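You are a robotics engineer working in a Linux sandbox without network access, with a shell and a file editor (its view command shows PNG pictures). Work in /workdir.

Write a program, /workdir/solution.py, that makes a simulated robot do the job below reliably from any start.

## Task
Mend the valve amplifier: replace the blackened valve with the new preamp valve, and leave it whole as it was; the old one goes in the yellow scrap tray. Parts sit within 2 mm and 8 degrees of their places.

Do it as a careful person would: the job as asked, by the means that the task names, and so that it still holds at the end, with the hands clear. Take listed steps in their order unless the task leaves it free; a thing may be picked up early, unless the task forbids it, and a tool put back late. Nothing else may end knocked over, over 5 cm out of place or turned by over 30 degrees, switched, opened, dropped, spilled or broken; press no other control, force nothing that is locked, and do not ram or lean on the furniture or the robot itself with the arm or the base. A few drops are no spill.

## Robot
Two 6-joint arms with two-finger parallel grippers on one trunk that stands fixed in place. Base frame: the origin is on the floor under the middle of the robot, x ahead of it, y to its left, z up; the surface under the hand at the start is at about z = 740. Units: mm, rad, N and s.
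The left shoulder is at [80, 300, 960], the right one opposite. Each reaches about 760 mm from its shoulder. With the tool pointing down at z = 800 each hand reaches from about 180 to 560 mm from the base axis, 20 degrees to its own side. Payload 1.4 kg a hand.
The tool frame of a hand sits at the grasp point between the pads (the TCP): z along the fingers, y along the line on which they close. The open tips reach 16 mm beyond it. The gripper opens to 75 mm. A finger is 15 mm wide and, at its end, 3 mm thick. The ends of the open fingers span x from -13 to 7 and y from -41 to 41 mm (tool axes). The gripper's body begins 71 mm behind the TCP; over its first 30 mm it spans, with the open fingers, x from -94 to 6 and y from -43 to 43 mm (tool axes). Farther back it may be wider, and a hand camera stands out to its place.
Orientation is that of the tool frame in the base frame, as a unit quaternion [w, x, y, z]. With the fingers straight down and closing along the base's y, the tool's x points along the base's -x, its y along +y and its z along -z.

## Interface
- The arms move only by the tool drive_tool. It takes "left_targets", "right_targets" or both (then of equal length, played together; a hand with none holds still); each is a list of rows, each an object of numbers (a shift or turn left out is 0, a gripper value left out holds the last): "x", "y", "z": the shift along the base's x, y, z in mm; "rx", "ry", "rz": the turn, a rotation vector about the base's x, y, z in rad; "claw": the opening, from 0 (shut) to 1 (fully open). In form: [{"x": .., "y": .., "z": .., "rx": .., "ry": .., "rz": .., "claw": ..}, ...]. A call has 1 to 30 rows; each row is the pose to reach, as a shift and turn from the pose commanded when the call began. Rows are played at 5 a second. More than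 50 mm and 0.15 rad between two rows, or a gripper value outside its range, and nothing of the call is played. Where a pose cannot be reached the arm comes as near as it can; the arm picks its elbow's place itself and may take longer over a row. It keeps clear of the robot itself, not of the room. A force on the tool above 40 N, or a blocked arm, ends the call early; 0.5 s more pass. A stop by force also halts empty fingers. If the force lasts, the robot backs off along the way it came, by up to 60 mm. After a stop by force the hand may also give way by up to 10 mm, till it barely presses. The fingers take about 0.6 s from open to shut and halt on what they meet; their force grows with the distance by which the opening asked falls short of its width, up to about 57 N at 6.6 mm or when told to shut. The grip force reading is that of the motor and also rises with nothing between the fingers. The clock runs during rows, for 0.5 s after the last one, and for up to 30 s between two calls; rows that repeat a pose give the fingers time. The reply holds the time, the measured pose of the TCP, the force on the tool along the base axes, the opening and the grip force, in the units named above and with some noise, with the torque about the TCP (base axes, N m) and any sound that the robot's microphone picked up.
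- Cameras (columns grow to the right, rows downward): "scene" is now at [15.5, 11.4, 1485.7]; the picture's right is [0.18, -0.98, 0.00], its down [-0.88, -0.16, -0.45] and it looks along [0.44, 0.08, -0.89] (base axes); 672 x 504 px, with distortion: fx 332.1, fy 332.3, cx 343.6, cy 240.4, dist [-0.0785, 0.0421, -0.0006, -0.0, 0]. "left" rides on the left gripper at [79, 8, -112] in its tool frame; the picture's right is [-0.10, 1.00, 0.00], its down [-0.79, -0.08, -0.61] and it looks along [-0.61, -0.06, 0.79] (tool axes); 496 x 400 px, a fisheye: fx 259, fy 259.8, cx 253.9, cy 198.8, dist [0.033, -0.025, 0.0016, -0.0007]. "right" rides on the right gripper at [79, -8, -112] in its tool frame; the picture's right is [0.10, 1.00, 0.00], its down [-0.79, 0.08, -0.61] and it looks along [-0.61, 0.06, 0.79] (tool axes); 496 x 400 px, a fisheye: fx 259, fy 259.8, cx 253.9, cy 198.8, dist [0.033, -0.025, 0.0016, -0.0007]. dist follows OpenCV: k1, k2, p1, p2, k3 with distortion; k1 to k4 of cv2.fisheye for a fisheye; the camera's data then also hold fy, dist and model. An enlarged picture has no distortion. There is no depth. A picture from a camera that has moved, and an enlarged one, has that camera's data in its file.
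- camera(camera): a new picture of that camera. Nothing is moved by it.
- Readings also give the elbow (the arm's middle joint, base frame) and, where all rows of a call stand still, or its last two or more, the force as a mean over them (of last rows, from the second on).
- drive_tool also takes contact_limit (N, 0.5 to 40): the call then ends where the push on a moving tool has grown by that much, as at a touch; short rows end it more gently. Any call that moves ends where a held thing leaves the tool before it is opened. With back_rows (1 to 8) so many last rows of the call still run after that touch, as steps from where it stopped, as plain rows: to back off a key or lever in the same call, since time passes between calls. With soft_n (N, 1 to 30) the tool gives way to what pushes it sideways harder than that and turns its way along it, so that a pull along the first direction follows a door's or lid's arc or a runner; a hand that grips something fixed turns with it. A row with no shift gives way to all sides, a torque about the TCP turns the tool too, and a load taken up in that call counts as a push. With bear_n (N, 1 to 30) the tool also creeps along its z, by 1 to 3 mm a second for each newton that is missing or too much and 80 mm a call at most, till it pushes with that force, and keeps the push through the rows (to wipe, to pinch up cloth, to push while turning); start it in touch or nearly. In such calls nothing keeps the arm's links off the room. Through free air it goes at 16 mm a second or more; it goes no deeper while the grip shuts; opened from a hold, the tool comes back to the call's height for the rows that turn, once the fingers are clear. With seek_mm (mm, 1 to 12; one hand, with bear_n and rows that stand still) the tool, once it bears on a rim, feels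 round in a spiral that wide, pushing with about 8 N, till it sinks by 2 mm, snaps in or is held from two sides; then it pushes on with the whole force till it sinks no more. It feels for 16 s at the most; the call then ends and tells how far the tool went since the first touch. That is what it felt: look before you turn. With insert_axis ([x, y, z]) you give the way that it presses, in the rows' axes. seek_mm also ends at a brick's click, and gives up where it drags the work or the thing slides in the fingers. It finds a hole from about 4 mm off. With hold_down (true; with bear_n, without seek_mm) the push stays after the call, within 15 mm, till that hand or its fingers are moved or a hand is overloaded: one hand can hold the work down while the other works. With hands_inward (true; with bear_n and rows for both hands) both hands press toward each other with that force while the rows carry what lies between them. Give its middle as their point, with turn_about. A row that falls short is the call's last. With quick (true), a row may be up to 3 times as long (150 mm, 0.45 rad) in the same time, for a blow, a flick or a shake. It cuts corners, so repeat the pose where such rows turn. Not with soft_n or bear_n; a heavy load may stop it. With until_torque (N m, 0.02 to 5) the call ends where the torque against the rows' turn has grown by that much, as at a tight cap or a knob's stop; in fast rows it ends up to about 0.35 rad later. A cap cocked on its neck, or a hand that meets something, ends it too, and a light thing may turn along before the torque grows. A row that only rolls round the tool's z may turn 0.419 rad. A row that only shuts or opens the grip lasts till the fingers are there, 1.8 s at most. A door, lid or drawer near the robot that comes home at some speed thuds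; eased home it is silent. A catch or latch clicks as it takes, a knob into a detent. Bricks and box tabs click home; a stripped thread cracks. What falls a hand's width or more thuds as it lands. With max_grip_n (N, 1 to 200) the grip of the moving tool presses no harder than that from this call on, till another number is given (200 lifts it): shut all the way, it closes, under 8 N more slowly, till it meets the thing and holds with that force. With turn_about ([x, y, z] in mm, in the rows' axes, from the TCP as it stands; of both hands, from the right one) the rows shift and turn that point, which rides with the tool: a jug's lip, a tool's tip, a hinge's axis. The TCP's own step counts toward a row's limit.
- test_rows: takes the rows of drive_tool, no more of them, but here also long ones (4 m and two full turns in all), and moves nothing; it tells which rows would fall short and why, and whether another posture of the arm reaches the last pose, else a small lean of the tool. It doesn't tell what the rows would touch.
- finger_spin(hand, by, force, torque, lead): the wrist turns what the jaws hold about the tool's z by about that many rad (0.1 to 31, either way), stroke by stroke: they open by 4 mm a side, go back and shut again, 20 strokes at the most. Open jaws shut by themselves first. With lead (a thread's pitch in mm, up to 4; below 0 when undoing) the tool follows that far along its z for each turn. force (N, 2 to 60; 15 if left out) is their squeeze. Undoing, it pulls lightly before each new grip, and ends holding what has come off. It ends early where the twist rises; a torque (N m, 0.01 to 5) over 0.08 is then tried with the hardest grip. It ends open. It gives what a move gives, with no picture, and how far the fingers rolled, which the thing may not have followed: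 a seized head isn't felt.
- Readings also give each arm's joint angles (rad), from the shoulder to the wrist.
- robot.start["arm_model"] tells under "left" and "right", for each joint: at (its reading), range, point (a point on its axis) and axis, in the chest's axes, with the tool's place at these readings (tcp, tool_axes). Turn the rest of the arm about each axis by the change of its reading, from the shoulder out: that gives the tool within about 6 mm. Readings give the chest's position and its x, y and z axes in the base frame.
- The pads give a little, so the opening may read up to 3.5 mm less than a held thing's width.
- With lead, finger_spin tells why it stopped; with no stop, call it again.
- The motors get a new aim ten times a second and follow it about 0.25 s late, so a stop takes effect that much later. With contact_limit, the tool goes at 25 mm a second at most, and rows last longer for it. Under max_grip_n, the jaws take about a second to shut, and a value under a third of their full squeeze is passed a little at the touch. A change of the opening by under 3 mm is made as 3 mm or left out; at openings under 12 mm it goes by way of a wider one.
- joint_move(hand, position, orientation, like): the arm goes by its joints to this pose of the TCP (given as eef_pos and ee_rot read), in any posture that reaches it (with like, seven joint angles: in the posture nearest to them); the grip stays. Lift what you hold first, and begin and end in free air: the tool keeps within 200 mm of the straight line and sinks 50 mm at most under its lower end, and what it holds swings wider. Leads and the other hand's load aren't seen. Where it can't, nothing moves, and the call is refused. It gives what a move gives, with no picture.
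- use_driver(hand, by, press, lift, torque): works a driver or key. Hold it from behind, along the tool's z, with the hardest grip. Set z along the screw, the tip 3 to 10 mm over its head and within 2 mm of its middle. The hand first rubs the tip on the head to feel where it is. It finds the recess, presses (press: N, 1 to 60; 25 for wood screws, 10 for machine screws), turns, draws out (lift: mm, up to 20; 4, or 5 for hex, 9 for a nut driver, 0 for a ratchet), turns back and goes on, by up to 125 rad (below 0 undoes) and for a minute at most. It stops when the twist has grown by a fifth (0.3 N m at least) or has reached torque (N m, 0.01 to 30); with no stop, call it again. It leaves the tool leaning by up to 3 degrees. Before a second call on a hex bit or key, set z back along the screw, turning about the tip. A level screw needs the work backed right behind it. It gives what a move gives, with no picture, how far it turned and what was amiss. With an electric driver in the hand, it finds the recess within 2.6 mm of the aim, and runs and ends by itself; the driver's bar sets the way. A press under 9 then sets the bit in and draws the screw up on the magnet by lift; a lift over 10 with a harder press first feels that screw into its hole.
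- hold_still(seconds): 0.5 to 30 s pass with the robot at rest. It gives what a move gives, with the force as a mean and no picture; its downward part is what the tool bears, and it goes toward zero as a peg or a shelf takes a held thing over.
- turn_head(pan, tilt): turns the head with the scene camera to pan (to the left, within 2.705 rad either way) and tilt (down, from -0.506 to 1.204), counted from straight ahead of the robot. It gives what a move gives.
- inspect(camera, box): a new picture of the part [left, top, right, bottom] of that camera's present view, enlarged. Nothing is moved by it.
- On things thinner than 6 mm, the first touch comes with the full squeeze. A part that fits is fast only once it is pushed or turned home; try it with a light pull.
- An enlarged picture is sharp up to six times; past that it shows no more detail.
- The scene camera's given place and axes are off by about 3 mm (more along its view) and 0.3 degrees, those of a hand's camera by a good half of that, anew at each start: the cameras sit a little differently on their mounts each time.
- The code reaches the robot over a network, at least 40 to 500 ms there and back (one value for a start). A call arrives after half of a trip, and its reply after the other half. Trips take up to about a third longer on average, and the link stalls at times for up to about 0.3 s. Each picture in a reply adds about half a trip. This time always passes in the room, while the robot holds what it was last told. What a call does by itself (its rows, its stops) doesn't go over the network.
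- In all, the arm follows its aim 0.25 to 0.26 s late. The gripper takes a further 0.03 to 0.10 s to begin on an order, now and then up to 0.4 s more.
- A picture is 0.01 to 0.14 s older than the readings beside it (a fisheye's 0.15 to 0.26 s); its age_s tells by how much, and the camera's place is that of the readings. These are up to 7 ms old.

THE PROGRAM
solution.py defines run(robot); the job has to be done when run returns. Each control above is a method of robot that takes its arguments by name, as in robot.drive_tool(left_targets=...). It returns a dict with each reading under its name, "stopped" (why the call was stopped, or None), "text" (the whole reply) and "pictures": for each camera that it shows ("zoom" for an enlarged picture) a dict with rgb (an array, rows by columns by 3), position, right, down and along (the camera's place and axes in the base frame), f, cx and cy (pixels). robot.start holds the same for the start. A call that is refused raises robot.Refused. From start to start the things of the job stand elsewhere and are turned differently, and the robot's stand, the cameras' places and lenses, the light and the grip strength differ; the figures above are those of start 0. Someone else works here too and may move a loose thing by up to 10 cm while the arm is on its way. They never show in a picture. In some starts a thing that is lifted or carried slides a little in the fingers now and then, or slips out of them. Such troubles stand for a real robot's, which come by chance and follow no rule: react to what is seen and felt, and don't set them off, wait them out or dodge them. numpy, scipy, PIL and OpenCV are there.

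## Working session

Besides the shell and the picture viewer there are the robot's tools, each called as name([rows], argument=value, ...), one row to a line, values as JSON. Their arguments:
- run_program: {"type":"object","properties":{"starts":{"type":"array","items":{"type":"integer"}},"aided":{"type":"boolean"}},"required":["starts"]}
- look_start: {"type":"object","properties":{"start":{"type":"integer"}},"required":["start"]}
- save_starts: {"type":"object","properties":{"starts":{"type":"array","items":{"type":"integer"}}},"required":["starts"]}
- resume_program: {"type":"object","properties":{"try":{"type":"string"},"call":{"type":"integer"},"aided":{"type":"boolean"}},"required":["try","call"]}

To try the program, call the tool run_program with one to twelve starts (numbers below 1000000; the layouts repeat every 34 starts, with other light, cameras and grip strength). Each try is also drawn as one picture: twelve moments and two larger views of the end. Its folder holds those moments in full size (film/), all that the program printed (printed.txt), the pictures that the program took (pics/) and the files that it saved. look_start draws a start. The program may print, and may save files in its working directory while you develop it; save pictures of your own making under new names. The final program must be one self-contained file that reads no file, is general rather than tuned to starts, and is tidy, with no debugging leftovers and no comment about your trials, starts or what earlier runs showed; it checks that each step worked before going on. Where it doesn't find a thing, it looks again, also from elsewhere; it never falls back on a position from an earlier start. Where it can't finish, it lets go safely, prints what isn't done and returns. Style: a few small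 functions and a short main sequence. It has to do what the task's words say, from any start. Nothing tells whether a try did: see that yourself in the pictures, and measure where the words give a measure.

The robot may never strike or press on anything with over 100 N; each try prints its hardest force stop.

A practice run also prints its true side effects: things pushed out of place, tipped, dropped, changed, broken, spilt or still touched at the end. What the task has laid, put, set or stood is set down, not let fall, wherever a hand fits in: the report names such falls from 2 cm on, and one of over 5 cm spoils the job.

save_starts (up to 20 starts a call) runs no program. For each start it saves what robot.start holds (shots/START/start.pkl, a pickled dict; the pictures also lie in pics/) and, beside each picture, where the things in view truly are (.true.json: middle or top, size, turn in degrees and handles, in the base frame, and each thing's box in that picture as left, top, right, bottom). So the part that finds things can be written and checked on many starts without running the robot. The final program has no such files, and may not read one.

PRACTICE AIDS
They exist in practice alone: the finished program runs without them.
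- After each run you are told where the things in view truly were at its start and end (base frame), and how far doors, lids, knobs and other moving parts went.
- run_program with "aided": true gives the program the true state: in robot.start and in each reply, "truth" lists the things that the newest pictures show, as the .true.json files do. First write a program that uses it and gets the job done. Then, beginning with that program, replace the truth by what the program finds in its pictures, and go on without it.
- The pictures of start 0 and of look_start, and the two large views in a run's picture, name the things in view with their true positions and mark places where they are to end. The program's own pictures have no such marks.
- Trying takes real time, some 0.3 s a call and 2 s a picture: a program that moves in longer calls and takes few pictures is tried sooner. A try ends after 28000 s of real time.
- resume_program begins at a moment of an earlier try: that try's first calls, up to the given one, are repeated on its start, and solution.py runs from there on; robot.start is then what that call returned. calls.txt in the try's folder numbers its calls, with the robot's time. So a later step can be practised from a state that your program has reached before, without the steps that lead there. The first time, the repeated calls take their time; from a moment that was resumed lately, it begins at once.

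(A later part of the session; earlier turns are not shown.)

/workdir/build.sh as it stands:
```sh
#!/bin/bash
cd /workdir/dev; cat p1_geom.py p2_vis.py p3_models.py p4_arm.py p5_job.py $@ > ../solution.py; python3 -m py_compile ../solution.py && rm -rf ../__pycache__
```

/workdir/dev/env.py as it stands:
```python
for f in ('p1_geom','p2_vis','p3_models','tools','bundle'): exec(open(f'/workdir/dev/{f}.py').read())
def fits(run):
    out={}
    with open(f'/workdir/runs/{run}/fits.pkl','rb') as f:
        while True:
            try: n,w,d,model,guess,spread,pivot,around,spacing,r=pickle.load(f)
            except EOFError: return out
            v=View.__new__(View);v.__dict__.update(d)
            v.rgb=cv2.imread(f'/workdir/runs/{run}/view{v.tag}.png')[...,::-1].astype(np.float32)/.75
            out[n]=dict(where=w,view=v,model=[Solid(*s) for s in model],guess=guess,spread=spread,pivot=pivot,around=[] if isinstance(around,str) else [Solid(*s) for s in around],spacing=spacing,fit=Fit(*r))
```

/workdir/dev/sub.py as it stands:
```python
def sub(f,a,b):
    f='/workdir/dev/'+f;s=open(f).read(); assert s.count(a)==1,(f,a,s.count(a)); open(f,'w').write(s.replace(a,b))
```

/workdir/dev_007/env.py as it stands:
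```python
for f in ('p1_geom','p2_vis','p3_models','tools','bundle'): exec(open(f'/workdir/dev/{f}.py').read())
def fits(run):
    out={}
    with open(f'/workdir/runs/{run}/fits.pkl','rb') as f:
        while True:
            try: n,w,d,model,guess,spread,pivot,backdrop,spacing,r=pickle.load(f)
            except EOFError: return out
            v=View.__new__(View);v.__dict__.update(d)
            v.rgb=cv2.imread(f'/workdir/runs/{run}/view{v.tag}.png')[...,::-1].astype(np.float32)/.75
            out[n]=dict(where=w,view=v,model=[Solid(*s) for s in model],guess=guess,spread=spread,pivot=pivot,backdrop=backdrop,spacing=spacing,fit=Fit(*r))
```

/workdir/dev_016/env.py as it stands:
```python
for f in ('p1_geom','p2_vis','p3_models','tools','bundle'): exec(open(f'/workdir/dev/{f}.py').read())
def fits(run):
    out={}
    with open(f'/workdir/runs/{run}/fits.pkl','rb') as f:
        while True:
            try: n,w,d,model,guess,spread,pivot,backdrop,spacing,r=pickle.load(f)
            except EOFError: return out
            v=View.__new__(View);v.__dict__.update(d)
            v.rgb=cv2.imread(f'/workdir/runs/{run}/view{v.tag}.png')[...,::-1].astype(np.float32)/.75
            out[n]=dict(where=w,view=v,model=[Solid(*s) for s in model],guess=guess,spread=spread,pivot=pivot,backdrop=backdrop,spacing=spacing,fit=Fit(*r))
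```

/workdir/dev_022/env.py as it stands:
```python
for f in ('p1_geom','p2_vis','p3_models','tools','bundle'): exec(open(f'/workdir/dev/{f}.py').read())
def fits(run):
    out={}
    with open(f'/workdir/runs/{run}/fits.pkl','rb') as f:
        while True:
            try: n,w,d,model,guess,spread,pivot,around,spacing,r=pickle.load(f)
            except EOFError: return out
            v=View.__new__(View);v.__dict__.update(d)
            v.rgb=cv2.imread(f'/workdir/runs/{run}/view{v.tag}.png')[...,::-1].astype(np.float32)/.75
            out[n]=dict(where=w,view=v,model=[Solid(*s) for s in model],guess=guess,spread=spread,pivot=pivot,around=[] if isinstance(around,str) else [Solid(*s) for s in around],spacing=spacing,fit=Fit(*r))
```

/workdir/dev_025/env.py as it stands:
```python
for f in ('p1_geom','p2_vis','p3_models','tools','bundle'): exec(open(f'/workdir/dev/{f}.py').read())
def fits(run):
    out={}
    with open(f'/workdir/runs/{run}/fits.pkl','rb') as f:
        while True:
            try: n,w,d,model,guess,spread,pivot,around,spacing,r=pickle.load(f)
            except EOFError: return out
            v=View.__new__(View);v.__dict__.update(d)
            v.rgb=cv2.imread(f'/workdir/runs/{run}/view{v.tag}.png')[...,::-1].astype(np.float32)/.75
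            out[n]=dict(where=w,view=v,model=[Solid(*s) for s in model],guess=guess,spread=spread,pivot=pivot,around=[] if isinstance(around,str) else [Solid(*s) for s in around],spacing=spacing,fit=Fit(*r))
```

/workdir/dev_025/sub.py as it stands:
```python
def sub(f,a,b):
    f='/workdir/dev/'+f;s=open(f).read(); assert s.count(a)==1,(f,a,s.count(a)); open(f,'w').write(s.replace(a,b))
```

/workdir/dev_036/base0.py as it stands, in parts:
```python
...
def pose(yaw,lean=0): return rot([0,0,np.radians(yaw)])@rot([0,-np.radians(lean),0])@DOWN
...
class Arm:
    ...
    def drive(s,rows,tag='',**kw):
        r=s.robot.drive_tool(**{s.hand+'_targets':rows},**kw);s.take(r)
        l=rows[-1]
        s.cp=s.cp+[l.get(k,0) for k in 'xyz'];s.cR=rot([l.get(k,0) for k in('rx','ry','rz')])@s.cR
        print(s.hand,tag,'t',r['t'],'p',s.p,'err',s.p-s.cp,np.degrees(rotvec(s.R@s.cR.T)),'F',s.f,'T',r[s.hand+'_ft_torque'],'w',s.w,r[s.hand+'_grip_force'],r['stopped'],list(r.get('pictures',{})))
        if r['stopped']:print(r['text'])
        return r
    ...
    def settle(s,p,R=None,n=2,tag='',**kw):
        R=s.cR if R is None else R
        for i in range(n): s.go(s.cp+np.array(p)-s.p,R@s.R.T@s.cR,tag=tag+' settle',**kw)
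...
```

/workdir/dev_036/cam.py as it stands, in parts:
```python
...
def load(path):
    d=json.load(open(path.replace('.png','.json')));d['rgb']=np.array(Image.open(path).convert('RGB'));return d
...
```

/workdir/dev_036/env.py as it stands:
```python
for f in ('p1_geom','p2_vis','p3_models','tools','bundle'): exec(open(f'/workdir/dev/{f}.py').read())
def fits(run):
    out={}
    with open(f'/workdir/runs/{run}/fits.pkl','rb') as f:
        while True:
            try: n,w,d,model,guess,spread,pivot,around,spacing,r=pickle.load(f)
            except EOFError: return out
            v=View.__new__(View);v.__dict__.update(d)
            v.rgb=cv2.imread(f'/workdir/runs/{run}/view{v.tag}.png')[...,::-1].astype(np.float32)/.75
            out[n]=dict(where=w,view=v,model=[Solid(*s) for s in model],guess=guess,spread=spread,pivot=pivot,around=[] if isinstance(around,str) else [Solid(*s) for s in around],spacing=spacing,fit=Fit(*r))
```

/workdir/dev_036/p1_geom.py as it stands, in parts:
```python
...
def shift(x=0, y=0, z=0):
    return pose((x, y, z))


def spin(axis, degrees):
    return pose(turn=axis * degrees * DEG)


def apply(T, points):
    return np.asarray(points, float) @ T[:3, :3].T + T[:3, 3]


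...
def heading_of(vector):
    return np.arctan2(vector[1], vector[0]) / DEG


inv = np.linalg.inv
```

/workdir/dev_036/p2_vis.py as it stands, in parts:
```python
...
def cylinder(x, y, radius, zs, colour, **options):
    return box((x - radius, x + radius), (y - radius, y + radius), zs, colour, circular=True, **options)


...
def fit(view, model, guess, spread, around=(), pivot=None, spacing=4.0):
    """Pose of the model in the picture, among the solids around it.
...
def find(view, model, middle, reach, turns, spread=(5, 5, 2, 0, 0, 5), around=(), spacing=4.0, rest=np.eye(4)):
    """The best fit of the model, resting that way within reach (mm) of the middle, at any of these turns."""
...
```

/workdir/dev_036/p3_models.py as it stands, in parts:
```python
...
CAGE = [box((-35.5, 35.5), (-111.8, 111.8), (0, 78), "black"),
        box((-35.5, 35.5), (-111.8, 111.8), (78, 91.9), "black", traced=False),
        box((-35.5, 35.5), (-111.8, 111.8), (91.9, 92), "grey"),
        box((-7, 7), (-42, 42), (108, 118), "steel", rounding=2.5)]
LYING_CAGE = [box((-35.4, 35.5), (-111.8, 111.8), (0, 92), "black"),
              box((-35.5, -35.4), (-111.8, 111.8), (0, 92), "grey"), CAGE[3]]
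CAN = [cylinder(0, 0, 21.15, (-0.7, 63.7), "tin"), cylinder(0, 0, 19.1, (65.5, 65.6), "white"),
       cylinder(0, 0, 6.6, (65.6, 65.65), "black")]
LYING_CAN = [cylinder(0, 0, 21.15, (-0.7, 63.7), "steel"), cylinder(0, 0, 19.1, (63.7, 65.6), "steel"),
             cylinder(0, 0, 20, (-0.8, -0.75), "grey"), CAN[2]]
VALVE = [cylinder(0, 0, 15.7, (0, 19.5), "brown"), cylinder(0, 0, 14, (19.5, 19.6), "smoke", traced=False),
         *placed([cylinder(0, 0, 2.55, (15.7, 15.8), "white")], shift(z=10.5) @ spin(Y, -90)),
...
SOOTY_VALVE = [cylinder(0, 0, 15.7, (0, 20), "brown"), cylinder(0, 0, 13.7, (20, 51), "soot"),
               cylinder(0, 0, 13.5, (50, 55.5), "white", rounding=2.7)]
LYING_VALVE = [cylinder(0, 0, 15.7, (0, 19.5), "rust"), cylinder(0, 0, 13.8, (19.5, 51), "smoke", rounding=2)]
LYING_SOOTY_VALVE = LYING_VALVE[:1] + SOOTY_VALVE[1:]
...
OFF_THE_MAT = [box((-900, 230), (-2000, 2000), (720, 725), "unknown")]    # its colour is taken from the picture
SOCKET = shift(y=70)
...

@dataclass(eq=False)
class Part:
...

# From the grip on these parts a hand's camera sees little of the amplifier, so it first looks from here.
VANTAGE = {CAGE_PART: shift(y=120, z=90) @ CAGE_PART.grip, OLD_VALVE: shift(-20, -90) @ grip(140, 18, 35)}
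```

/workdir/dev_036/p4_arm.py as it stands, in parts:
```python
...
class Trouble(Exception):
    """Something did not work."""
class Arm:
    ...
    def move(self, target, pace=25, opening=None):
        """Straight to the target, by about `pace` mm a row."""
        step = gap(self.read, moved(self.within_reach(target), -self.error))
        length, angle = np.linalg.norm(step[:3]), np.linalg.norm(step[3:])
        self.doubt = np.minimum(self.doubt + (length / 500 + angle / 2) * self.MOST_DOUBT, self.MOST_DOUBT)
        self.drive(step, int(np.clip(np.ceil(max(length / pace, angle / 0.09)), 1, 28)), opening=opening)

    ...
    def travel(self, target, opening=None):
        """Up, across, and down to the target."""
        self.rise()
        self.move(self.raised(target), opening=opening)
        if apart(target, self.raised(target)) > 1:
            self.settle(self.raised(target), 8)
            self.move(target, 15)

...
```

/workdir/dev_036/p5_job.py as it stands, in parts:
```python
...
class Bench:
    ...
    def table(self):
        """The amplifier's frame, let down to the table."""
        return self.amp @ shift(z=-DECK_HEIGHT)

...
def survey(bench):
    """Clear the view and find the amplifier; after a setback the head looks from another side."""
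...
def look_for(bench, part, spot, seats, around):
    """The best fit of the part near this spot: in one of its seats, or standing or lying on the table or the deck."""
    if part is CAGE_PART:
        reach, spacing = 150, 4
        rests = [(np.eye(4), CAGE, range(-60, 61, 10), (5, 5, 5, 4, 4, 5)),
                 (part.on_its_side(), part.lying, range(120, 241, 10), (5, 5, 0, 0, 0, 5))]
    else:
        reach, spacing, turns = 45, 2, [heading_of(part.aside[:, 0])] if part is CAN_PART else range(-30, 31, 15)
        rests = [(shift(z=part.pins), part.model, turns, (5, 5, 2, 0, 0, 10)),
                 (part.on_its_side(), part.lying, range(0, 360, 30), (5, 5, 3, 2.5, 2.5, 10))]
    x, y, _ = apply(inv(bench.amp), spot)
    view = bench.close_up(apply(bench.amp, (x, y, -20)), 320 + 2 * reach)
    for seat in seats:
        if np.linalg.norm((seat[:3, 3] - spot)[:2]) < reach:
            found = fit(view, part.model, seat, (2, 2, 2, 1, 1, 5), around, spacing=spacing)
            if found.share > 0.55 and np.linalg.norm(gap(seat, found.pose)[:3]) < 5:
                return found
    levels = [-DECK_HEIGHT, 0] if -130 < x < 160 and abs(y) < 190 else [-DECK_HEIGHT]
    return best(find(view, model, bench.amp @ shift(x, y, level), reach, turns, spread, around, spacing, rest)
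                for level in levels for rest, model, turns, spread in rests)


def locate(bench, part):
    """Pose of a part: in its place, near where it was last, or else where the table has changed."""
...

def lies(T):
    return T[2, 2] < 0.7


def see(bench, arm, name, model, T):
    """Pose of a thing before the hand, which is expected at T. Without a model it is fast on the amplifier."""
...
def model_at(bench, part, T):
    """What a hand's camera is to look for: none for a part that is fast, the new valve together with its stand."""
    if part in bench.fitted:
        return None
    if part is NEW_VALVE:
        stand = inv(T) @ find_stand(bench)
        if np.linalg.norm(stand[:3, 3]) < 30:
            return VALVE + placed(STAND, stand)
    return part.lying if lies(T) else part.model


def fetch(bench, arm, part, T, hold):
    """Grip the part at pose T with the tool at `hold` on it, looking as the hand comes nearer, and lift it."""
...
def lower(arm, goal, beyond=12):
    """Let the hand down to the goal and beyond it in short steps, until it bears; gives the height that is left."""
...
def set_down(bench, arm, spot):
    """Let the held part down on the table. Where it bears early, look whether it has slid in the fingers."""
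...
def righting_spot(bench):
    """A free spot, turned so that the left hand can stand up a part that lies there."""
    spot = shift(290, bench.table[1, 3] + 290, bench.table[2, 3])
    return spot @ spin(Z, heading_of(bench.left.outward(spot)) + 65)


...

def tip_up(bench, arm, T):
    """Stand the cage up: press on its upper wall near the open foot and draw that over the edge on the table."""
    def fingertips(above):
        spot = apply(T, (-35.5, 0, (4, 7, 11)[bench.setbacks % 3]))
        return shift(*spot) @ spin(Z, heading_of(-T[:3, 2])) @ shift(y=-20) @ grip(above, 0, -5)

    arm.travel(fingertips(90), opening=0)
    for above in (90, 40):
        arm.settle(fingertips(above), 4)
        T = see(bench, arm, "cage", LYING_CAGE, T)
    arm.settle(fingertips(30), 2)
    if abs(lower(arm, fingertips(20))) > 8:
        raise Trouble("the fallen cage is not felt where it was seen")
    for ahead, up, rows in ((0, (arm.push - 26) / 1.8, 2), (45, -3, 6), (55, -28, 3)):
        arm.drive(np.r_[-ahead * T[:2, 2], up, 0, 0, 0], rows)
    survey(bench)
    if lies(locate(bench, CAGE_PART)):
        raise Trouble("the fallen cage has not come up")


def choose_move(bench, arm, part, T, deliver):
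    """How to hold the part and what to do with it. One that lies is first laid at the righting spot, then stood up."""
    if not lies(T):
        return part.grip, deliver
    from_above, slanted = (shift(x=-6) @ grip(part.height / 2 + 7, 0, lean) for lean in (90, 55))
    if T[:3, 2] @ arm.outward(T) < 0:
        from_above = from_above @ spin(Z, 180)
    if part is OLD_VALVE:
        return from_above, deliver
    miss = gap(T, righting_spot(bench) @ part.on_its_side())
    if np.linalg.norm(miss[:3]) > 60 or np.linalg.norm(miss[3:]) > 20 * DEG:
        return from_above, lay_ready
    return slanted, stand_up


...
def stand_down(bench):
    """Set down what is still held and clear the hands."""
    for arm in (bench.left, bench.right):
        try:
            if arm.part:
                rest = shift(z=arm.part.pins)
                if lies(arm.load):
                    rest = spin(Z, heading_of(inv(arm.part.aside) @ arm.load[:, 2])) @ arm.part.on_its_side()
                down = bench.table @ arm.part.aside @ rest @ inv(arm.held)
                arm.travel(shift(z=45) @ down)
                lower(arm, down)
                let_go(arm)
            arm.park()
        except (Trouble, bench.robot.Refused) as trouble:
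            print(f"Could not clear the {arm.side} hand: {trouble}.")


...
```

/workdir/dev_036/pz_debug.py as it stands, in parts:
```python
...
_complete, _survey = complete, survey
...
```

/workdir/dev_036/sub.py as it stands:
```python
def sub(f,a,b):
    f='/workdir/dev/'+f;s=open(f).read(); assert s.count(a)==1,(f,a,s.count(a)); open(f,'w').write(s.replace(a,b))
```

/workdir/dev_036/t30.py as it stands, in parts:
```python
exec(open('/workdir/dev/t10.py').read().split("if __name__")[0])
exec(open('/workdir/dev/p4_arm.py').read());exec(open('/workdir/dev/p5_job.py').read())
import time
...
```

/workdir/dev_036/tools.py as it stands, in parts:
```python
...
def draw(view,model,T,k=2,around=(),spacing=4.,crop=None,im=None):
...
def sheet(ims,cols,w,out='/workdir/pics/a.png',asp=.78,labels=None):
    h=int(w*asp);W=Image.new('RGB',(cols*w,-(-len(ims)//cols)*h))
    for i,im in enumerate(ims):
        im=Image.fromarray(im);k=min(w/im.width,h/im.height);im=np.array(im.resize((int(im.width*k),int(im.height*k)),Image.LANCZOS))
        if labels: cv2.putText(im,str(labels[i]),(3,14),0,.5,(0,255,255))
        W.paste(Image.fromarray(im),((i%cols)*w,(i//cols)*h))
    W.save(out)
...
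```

```bash
cd /workdir && python3 - <<'EOF'
exec(open('dev/sub.py').read())
s=open('dev/p3_models.py').read()
a=s.index('@dataclass(eq=False)'); b=s.index('# From the grip on these parts')
new='''# A way in which a part may rest: how it then looks, its pose over the table, its likely turns, the spread of a fit.
Rest = namedtuple("Rest", "model pose turns spread", defaults=[(5, 5, 2, 0, 0, 10)])


def on_side(model, height, turns=range(0, 360, 30), spread=(5, 5, 3, 2.5, 2.5, 10)):
    """Lying across the origin with the top toward x."""
    return Rest(model, shift(z=model[0].half[0]) @ spin(Y, 90) @ shift(z=-height / 2), turns, spread)


CAGE_RESTS = [Rest(CAGE, shift(), range(-60, 61, 10), (5, 5, 5, 4, 4, 5)),
              on_side(LYING_CAGE, 118, range(120, 241, 10), (5, 5, 0, 0, 0, 5)),
              Rest(CAGE, spin(Y, 40) @ shift(-35.5), (170, 180, 190), (5, 5, 0, 0, 4, 5))]
CAN_RESTS = [Rest(CAN, shift(), [-75]), on_side(LYING_CAN, 65), Rest(UPTURNED_CAN, shift(z=65) @ spin(Y, 180), [85])]
OLD_RESTS = [Rest(SOOTY_VALVE, shift(z=13), range(-30, 31, 15)), on_side(LYING_SOOTY_VALVE, 56)]
NEW_RESTS = [Rest(VALVE, shift(z=13), range(-30, 31, 15)), on_side(LYING_VALVE, 56)]


@dataclass(eq=False)
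class Part:
    name: str
    rests: list             # upright, on its side, and any others
    home: np.ndarray        # its place on the amplifier
    aside: np.ndarray       # its place on the table, should it have to wait
    height: float
    grip: np.ndarray        # the tool's pose on it
    width: float            # between the shut fingers
    opening: float
    squeeze: float
    clearance: float        # how high its foot is carried

    @property
    def model(self):
        return self.rests[0].model

    @property
    def on_its_side(self):
        return self.rests[1].pose

    def rest_like(self, T):
        return min(self.rests, key=lambda rest: abs(rest.pose[2, 2] - T[2, 2]))


CAGE_PART = Part("cage", CAGE_RESTS, shift(), shift(-135, -170), height=118,
                 grip=grip(114, -90, 45), width=14, opening=50, squeeze=200, clearance=904)
CAN_PART = Part("shield can", CAN_RESTS, SOCKET, shift(-85, 290) @ spin(Z, -75), height=65,
                grip=grip(36, 0, 22), width=41, opening=58, squeeze=30, clearance=882)
OLD_VALVE = Part("blackened valve", OLD_RESTS, SOCKET, shift(-100, -380), height=56,
                 grip=grip(45, 18, 55), width=28, opening=44, squeeze=30, clearance=915)
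NEW_VALVE = Part("new valve", NEW_RESTS, SOCKET, shift(-110, 180), height=56,
                 grip=grip(40, -10, 22), width=28, opening=56, squeeze=35, clearance=852)

'''
open('dev/p3_models.py','w').write(s[:a]+new+s[b:])
sub('p3_models.py','''VALVE = [cylinder(0, 0, 15.7, (0, 19.5), "brown"), cylinder(0, 0, 14, (19.5''','''UPTURNED_CAN = [CAN[0], cylinder(0, 0, 21.15, (-0.8, -0.75), "white"), cylinder(0, 0, 19.5, (-0.9, -0.85), "mica")]
VALVE = [cylinder(0, 0, 15.7, (0, 19.5), "brown"), cylinder(0, 0, 14, (19.5''')
s=open('dev/p5_job.py').read()
a=s.index('    if part is CAGE_PART:\n        reach, spacing = 150, 4'); b=s.index('    x, y, _ = apply(inv(bench.amp), spot)')
s=s[:a]+'    reach, spacing = (150, 4) if part is CAGE_PART else (45, 2)\n'+s[b:]
open('dev/p5_job.py','w').write(s)
sub('p5_job.py','for level in levels for rest, model, turns, spread in rests)','for level in levels for model, rest, turns, spread in part.rests)')
sub('p5_job.py','''def lies(T):
    return T[2, 2] < 0.7''','''def fallen(T):
    return T[2, 2] < 0.9''')
sub('p5_job.py','return part.lying if lies(T) else part.model','return part.rest_like(T).model')
sub('p5_job.py','''                rest = shift(z=arm.part.pins)
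                if lies(arm.load):
                    rest = spin(Z, heading_of(inv(arm.part.aside) @ arm.load[:, 2])) @ arm.part.on_its_side()
                down = bench.table @ arm.part.aside @ rest @ inv(arm.held)
''','''                rest = arm.part.rest_like(arm.load).pose
                if fallen(arm.load):
                    rest = spin(Z, heading_of(inv(arm.part.aside) @ arm.load[:, 1]) - 90) @ rest
                down = bench.table @ arm.part.aside @ rest @ inv(arm.held)
''')
s=open('dev/p5_job.py').read().replace('on_its_side()','on_its_side').replace('lies(','fallen(')
open('dev/p5_job.py','w').write(s)
EOF
cat > /tmp/t1.py <<'EOF'
exec(open('/workdir/dev/env.py').read())
import time
ims=[]
def p6(T): return np.r_[T[:3,3], np.degrees(np.arccos(T[2,2])), heading_of(T[:3,1])-90]
def test(run, ns, part, amp_n, reach, spacing):
    F=fits(run); amp=F[amp_n]['fit'].pose
    for n in ns:
        f=F[n]; v=f['view']
        mid=f['pivot'].copy()
        print(run,n,f['where'])
        rs=[]
        for model,rest,turns,spread in part.rests:
            t=time.time()
            M=amp@shift(z=-62); M[:2,3]=mid[:2]+(13,-17)
            r=find(v,model,M,reach,turns,spread,f['around'],spacing,rest); rs.append(r)
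            print('   ',p6(r.pose),f'{r.share:.2f} {r.count} {r.share*r.count:.0f} {time.time()-t:.1f}s')
        k=int(np.argmax([r.share*r.count for r in rs]))
        ims.append(draw(v,part.rests[k].model,rs[k].pose,around=f['around'],spacing=spacing,crop=40))
if __name__=='__main__':
    test('036_start149',[110,115],CAGE_PART,109,150,4)
    F=fits('036_start150')
    for n,f in F.items():
        if n in (28,): f['pivot'][:2]=(330,230)
    sheet(ims,2,500)
EOF
python3 /tmp/t1.py
```

```text
036_start149 110 best<look_for<locate
    [228.93 -94.06 748.01   8.03   0.28] 0.53 138 73 2.6s
    [ 261.04  -94.34  782.01   90.   -180.14] 0.63 172 108 2.8s
    [ 242.84  -94.01  768.26   37.68 -180.11] 0.96 192 184 1.2s
036_start149 115 best<look_for<locate
    [224.44 -90.73 754.41   6.24   0.49] 0.53 135 72 2.6s
    [ 261.83  -92.77  782.01   90.   -180.12] 0.55 166 91 2.5s
    [ 243.6   -93.61  768.35   37.86 -180.08] 0.97 204 198 1.0s
```

```bash
cd /workdir && cat > /tmp/t2.py <<'EOF'
__name__='x'
exec(open('/tmp/t1.py').read())
F=fits('036_start149'); amp=F[109]['fit'].pose
f=F[110]; M=amp@shift(z=-62); M[:2,3]=f['pivot'][:2]
model,rest,turns,spread=CAGE_PART.rests[2]
T=find(f['view'],model,M,150,turns,spread,f['around'],4,rest).pose
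for n,f in F.items():
    if n>110 and f['where'].startswith('best<see'):
        around=[s for s in f['around'] if not np.isnan(s.colour[0])]
        for bd in ([],OFF_THE_MAT):
            r=fit(f['view'],CAGE,T,f['spread'],around+bd,f['pivot'],3); print(n,p6(r.pose),f'{r.share:.2f} {r.count}')
        if len(ims)<2: ims.append(draw(f['view'],CAGE,r.pose,around=around+bd,spacing=3,crop=40))
F=fits('036_start150'); amp=F[26]['fit'].pose
for n in (28,31,27):
    f=F[n]; M=amp@shift(z=-62); M[:2,3]=(340,220)
    for model,rest,turns,spread in CAN_PART.rests:
        r=find(f['view'],model,M,45,turns,spread,f['around'],2,rest); print(n,p6(r.pose),f'{r.share:.2f} {r.count}')
    if len(ims)<4: ims.append(draw(f['view'],model,r.pose,k=4,around=f['around'],spacing=2,crop=20))
sheet(ims,2,500)
EOF
python3 /tmp/t2.py
```

```text
112 [ 241.9   -93.77  767.78   38.07 -180.55] 0.81 311
112 [ 241.91  -93.79  767.73   38.08 -180.49] 0.79 284
125 [ 242.37  -93.03  768.8    38.35 -180.39] 0.80 308
125 [ 242.33  -93.06  768.85   38.33 -180.41] 0.79 281
130 [ 242.3   -93.18  767.95   38.31 -180.42] 0.76 296
130 [ 242.34  -93.25  767.85   38.32 -180.43] 0.75 271
135 [ 242.06  -93.82  767.94   38.36 -180.44] 0.78 304
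135 [ 242.06  -93.85  767.93   38.36 -180.44] 0.80 281
147 [ 242.55  -93.07  769.01   38.48 -180.48] 0.78 304
147 [ 242.55  -93.06  769.     38.47 -180.46] 0.79 282
28 [327.35 213.45 742.84   0.   -75.08] 0.13 22
28 [337.1  222.07 765.72  93.14  28.34] 0.18 38
28 [324.69 212.9  808.25 180.    84.85] 0.99 142
31 [327.18 213.72 742.83   0.   -75.08] 0.11 20
31 [337.08 221.85 765.99  93.12  29.15] 0.18 38
31 [324.64 212.89 808.17 180.    84.87] 0.99 142
27 [327.27 213.61 742.8    0.   -75.07] 0.13 21
27 [337.24 221.94 765.69  93.26  28.86] 0.19 41
27 [324.69 212.84 808.17 180.    84.87] 0.99 142
```

View /workdir/pics/a.png

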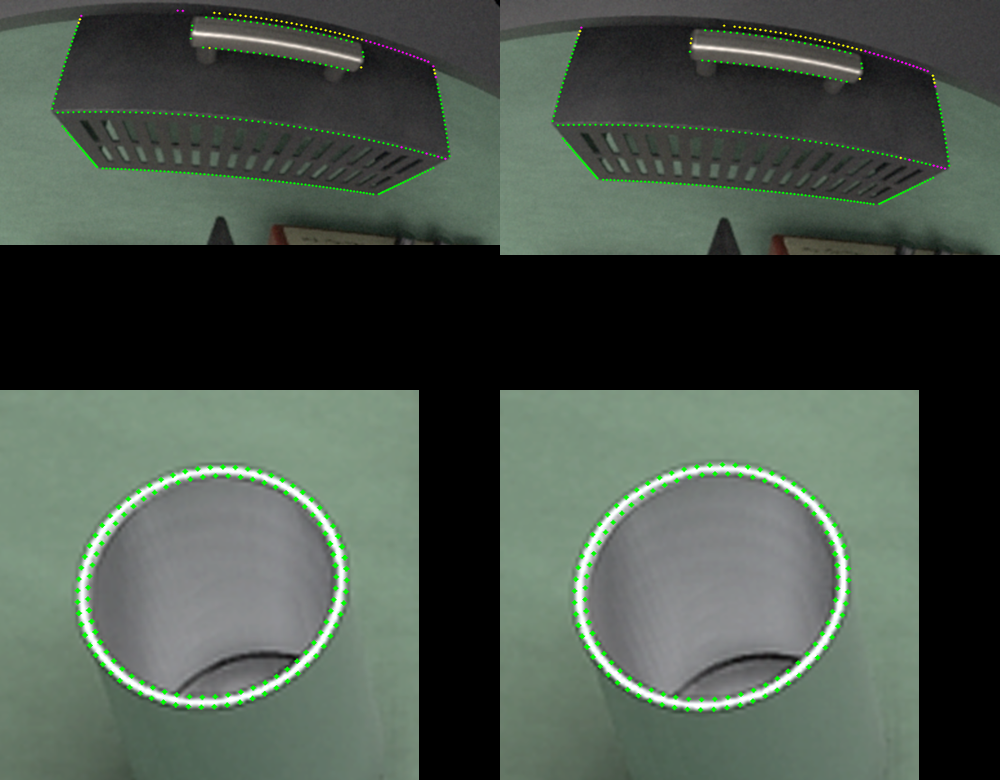

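```bash
cd /workdir && cat > /tmp/t3.py <<'EOF'
exec(open('/workdir/dev/env.py').read())
from multiprocessing import Pool
def job(run):
    out=[]
    try: F=fits(run)
    except Exception as e: return out
    amp=None
    for n,f in F.items():
        if f['where'].startswith('survey'): amp=f['fit'].pose
        if f['where'].startswith('best<look_for') and f['fit'].share>.55 and amp is not None:
            h=f['model'][0].half
            part=CAGE_PART if h[1]>100 else CAN_PART if h[0]>20 else None
            if not part: continue
            M=amp@shift(z=-62); M[:2,3]=f['fit'].pose[:2,3]
            model,rest,turns,spread=part.rests[2]
            r=find(f['view'],model,M,150 if part is CAGE_PART else 45,turns,spread,f['around'],f['spacing'],rest)
            o=f['fit']; out.append((r.share*r.count/(o.share*o.count),part.name,run,n,round(o.pose[2,2],2),round(o.share,2),o.count,round(r.share,2),r.count))
    return out
runs=[r for r in sorted(os.listdir('/workdir/runs')) if r[:3] in('024','025','034','035','036')]
with Pool(os.cpu_count()) as p: res=sum(p.map(job,runs),[])
for name in('cage','shield can'):
    a=sorted([r for r in res if r[1]==name],reverse=True); print(name,len(a))
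    for r in a[:10]: print('  ',f'{r[0]:.2f}',*r[2:])
EOF
time OMP_NUM_THREADS=1 python3 /tmp/t3.py
```

```text
cage 139
   1.81 036_start149 133 0.0 0.62 171 0.94 203
   1.74 036_start149 110 0.0 0.62 171 0.96 192
   1.73 036_start149 128 0.0 0.62 171 0.91 199
   0.44 024_start80 91 1.0 0.88 131 0.52 98
   0.41 025_start109 80 1.0 0.69 226 0.44 145
   0.38 034_start117 31 0.0 0.81 319 0.57 174
   0.35 025_start107 86 1.0 0.67 223 0.4 128
   0.34 034_start117 58 0.0 0.64 289 0.43 147
   0.34 025_start109 13 1.0 0.71 233 0.41 138
   0.34 036_start153 80 1.0 0.74 218 0.41 131
shield can 99
   0.44 024_start87 62 1.0 0.75 73 0.41 59
   0.41 024_start87 29 1.0 0.77 74 0.4 58
   0.40 025_start106 29 1.0 0.75 74 0.38 59
   0.39 025_start106 63 1.0 0.77 75 0.38 59
   0.38 025_start107 31 1.0 0.77 75 0.39 56
   0.37 036_start153 29 1.0 0.83 78 0.39 61
   0.37 036_start153 60 1.0 0.8 78 0.4 59
   0.36 035_start143 29 1.0 0.81 76 0.4 56
   0.36 035_start143 60 1.0 0.81 76 0.4 56
   0.36 025_start107 64 1.0 0.77 75 0.38 55
real	2m16.300s
user	4m4.023s
sys	0m19.241s
```

```bash
cd /workdir && python3 - <<'EOF'
exec(open('dev/sub.py').read())
s=open('dev/p5_job.py').read()
a=s.index('def tip_up('); b=s.index('def choose_move(')
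new='''def tip_up(bench, arm, T):
    """Stand the cage up with the shut fingers. One that leans is pushed back by its top; of one that lies, the upper
    wall is pressed near the open foot and drawn over the edge on the table."""
    rest = CAGE_PART.rest_like(T)
    leans = rest.model is CAGE
    spot = (0, -75, 92) if leans else (-35.5, 20, (4, 7, 11)[bench.setbacks % 3])

    def fingertips(above):
        return shift(*apply(T, spot)) @ spin(Z, heading_of(-T[:3, 2])) @ grip(above, 0, -5)

    arm.travel(fingertips(90), opening=0)
    for above in (90, 45):
        arm.settle(fingertips(above), 4)
        T = see(bench, arm, "cage", rest.model, T)
    arm.settle(fingertips(30), 2)
    if leans:
        arm.move(fingertips(26) @ shift(-45), 5)
    elif abs(lower(arm, fingertips(20))) < 8:
        for ahead, up, rows in ((0, (arm.push - 26) / 1.8, 2), (45, -3, 6), (55, -28, 3)):
            arm.drive(np.r_[-ahead * T[:2, 2], up, 0, 0, 0], rows)
    survey(bench)
    if fallen(locate(bench, CAGE_PART)):
        raise Trouble("the fallen cage has not come up")


'''
open('dev/p5_job.py','w').write(s[:a]+new+s[b:])
sub('p5_job.py','''    """How to hold the part and what to do with it. One that lies is first laid at the righting spot, then stood up."""
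    if not fallen(T):
        return part.grip, deliver
''','''    """How to hold the part and what to do with it. A fallen one is first laid at the righting spot, then stood up."""
    if not fallen(T):
        return part.grip, deliver
    if T[2, 2] < -0.7:
        return shift(x=-6) @ grip(30, 0, 138), lay_ready
''')
EOF
cat > dev/t_flip.py <<'EOF'

# ---- practice only: stand the can on its head as a fall did, to rehearse the recovery
JOB = [JOB[0], JOB[1]]
FLIP = {}
def upturn(bench, arm):
    spot = righting_spot(bench)
    arm.travel(shift(z=60) @ spot @ shift(z=65) @ spin(Y, 180) @ inv(arm.held))
    set_down(bench, arm, spot @ shift(z=65) @ spin(Y, 180))
EOF
grep -n "fingertips(26)" -B3 -A3 dev/p5_job.py | head -5; cat runs/036_start150/calls.txt | sed -n '60,72p' | cut -c1-150; cut -c1-12 runs/036_start150/states.txt | tr '\n' ' '; cut -c1-8 runs/036_start149/states.txt | tr '\n' ' '
```

```text
320-        T = see(bench, arm, "cage", rest.model, T)
321-    arm.settle(fingertips(30), 2)
322-    if leans:
323:        arm.move(fingertips(26) @ shift(-45), 5)
324-    elif abs(lower(arm, fingertips(20))) < 8:
60 95.7 s drive_tool
61 97.5 s drive_tool
62 97.6 s camera
63 102.4 s drive_tool
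64 102.5 s camera
65 106.0 s drive_tool
66 108.4 s drive_tool
67 112.2 s drive_tool
68 113.4 s turn_head
69 113.5 s camera
70 117.4 s inspect
71 117.6 s inspect
72 120.1 s inspect
0 0 eJyVUk1M 0 40 eJycdwc 1 46 eJyctwd 1 65 eJyce3V 1 78 eJycuAd 1 86 eJycuAc 1 92 eJyceAc 1 96 eJycuAc 0 0 eJyV 0 23 eJy 0 64 eJy 1 70 eJy 1 99 eJy 2 105 eJ 2 139 eJ 3 147 eJ 3 189 eJ 4 194 eJ 4 250 eJ 5 255 eJ 5 273 eJ 5 281 eJ 5 296 eJ 5 306 eJ 5 315 eJ 
```

```bash
cd /workdir && cat > dev/t_flip.py <<'EOF'

# ---- practice only: stand the can on its head as a fall did, to rehearse the recovery
JOB = [JOB[0], JOB[1], JOB[4]]
_complete2 = complete
def complete(bench, part, deliver, is_done):
    if STEP[0] == 1:
        arm = bench.left
        rng = np.random.default_rng(int(bench.robot.start["pictures"]["scene"]["rgb"][::7, ::7].astype(int).sum()))
        spot = righting_spot(bench)
        _survey(bench); T = locate(bench, CAN_PART)
        T = shift(*T[:3, 3]) @ spin(Z, heading_of(spot[:, 0]))
        fetch(bench, arm, CAN_PART, T, grip(38, 0, 48))
        L = spot @ shift(z=21.15) @ spin(Y, -90) @ shift(z=-32.5)
        arm.travel(shift(z=60) @ L @ inv(arm.held)); set_down(bench, arm, L)
        _survey(bench); T = locate(bench, CAN_PART) @ spin(Z, 180)
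        fetch(bench, arm, CAN_PART, T, shift(x=5) @ grip(28, 0, -42))
        x, y = rng.uniform(270, bench.table[0, 3] - 95), bench.table[1, 3] + rng.uniform(170, 340)
        U = shift(x, y, bench.table[2, 3]) @ spin(Z, 80) @ shift(z=65.6) @ spin(Y, -180)
        arm.travel(shift(z=60) @ U @ inv(arm.held)); set_down(bench, arm, U)
        bench.places[CAN_PART] = shift(*rng.uniform(-25, 25, 2)) @ U
        arm.dropped = True
    return _complete2(bench, part, deliver, is_done)
EOF
./build.sh pz_debug.py t_flip.py
```

```text
(no output)
```

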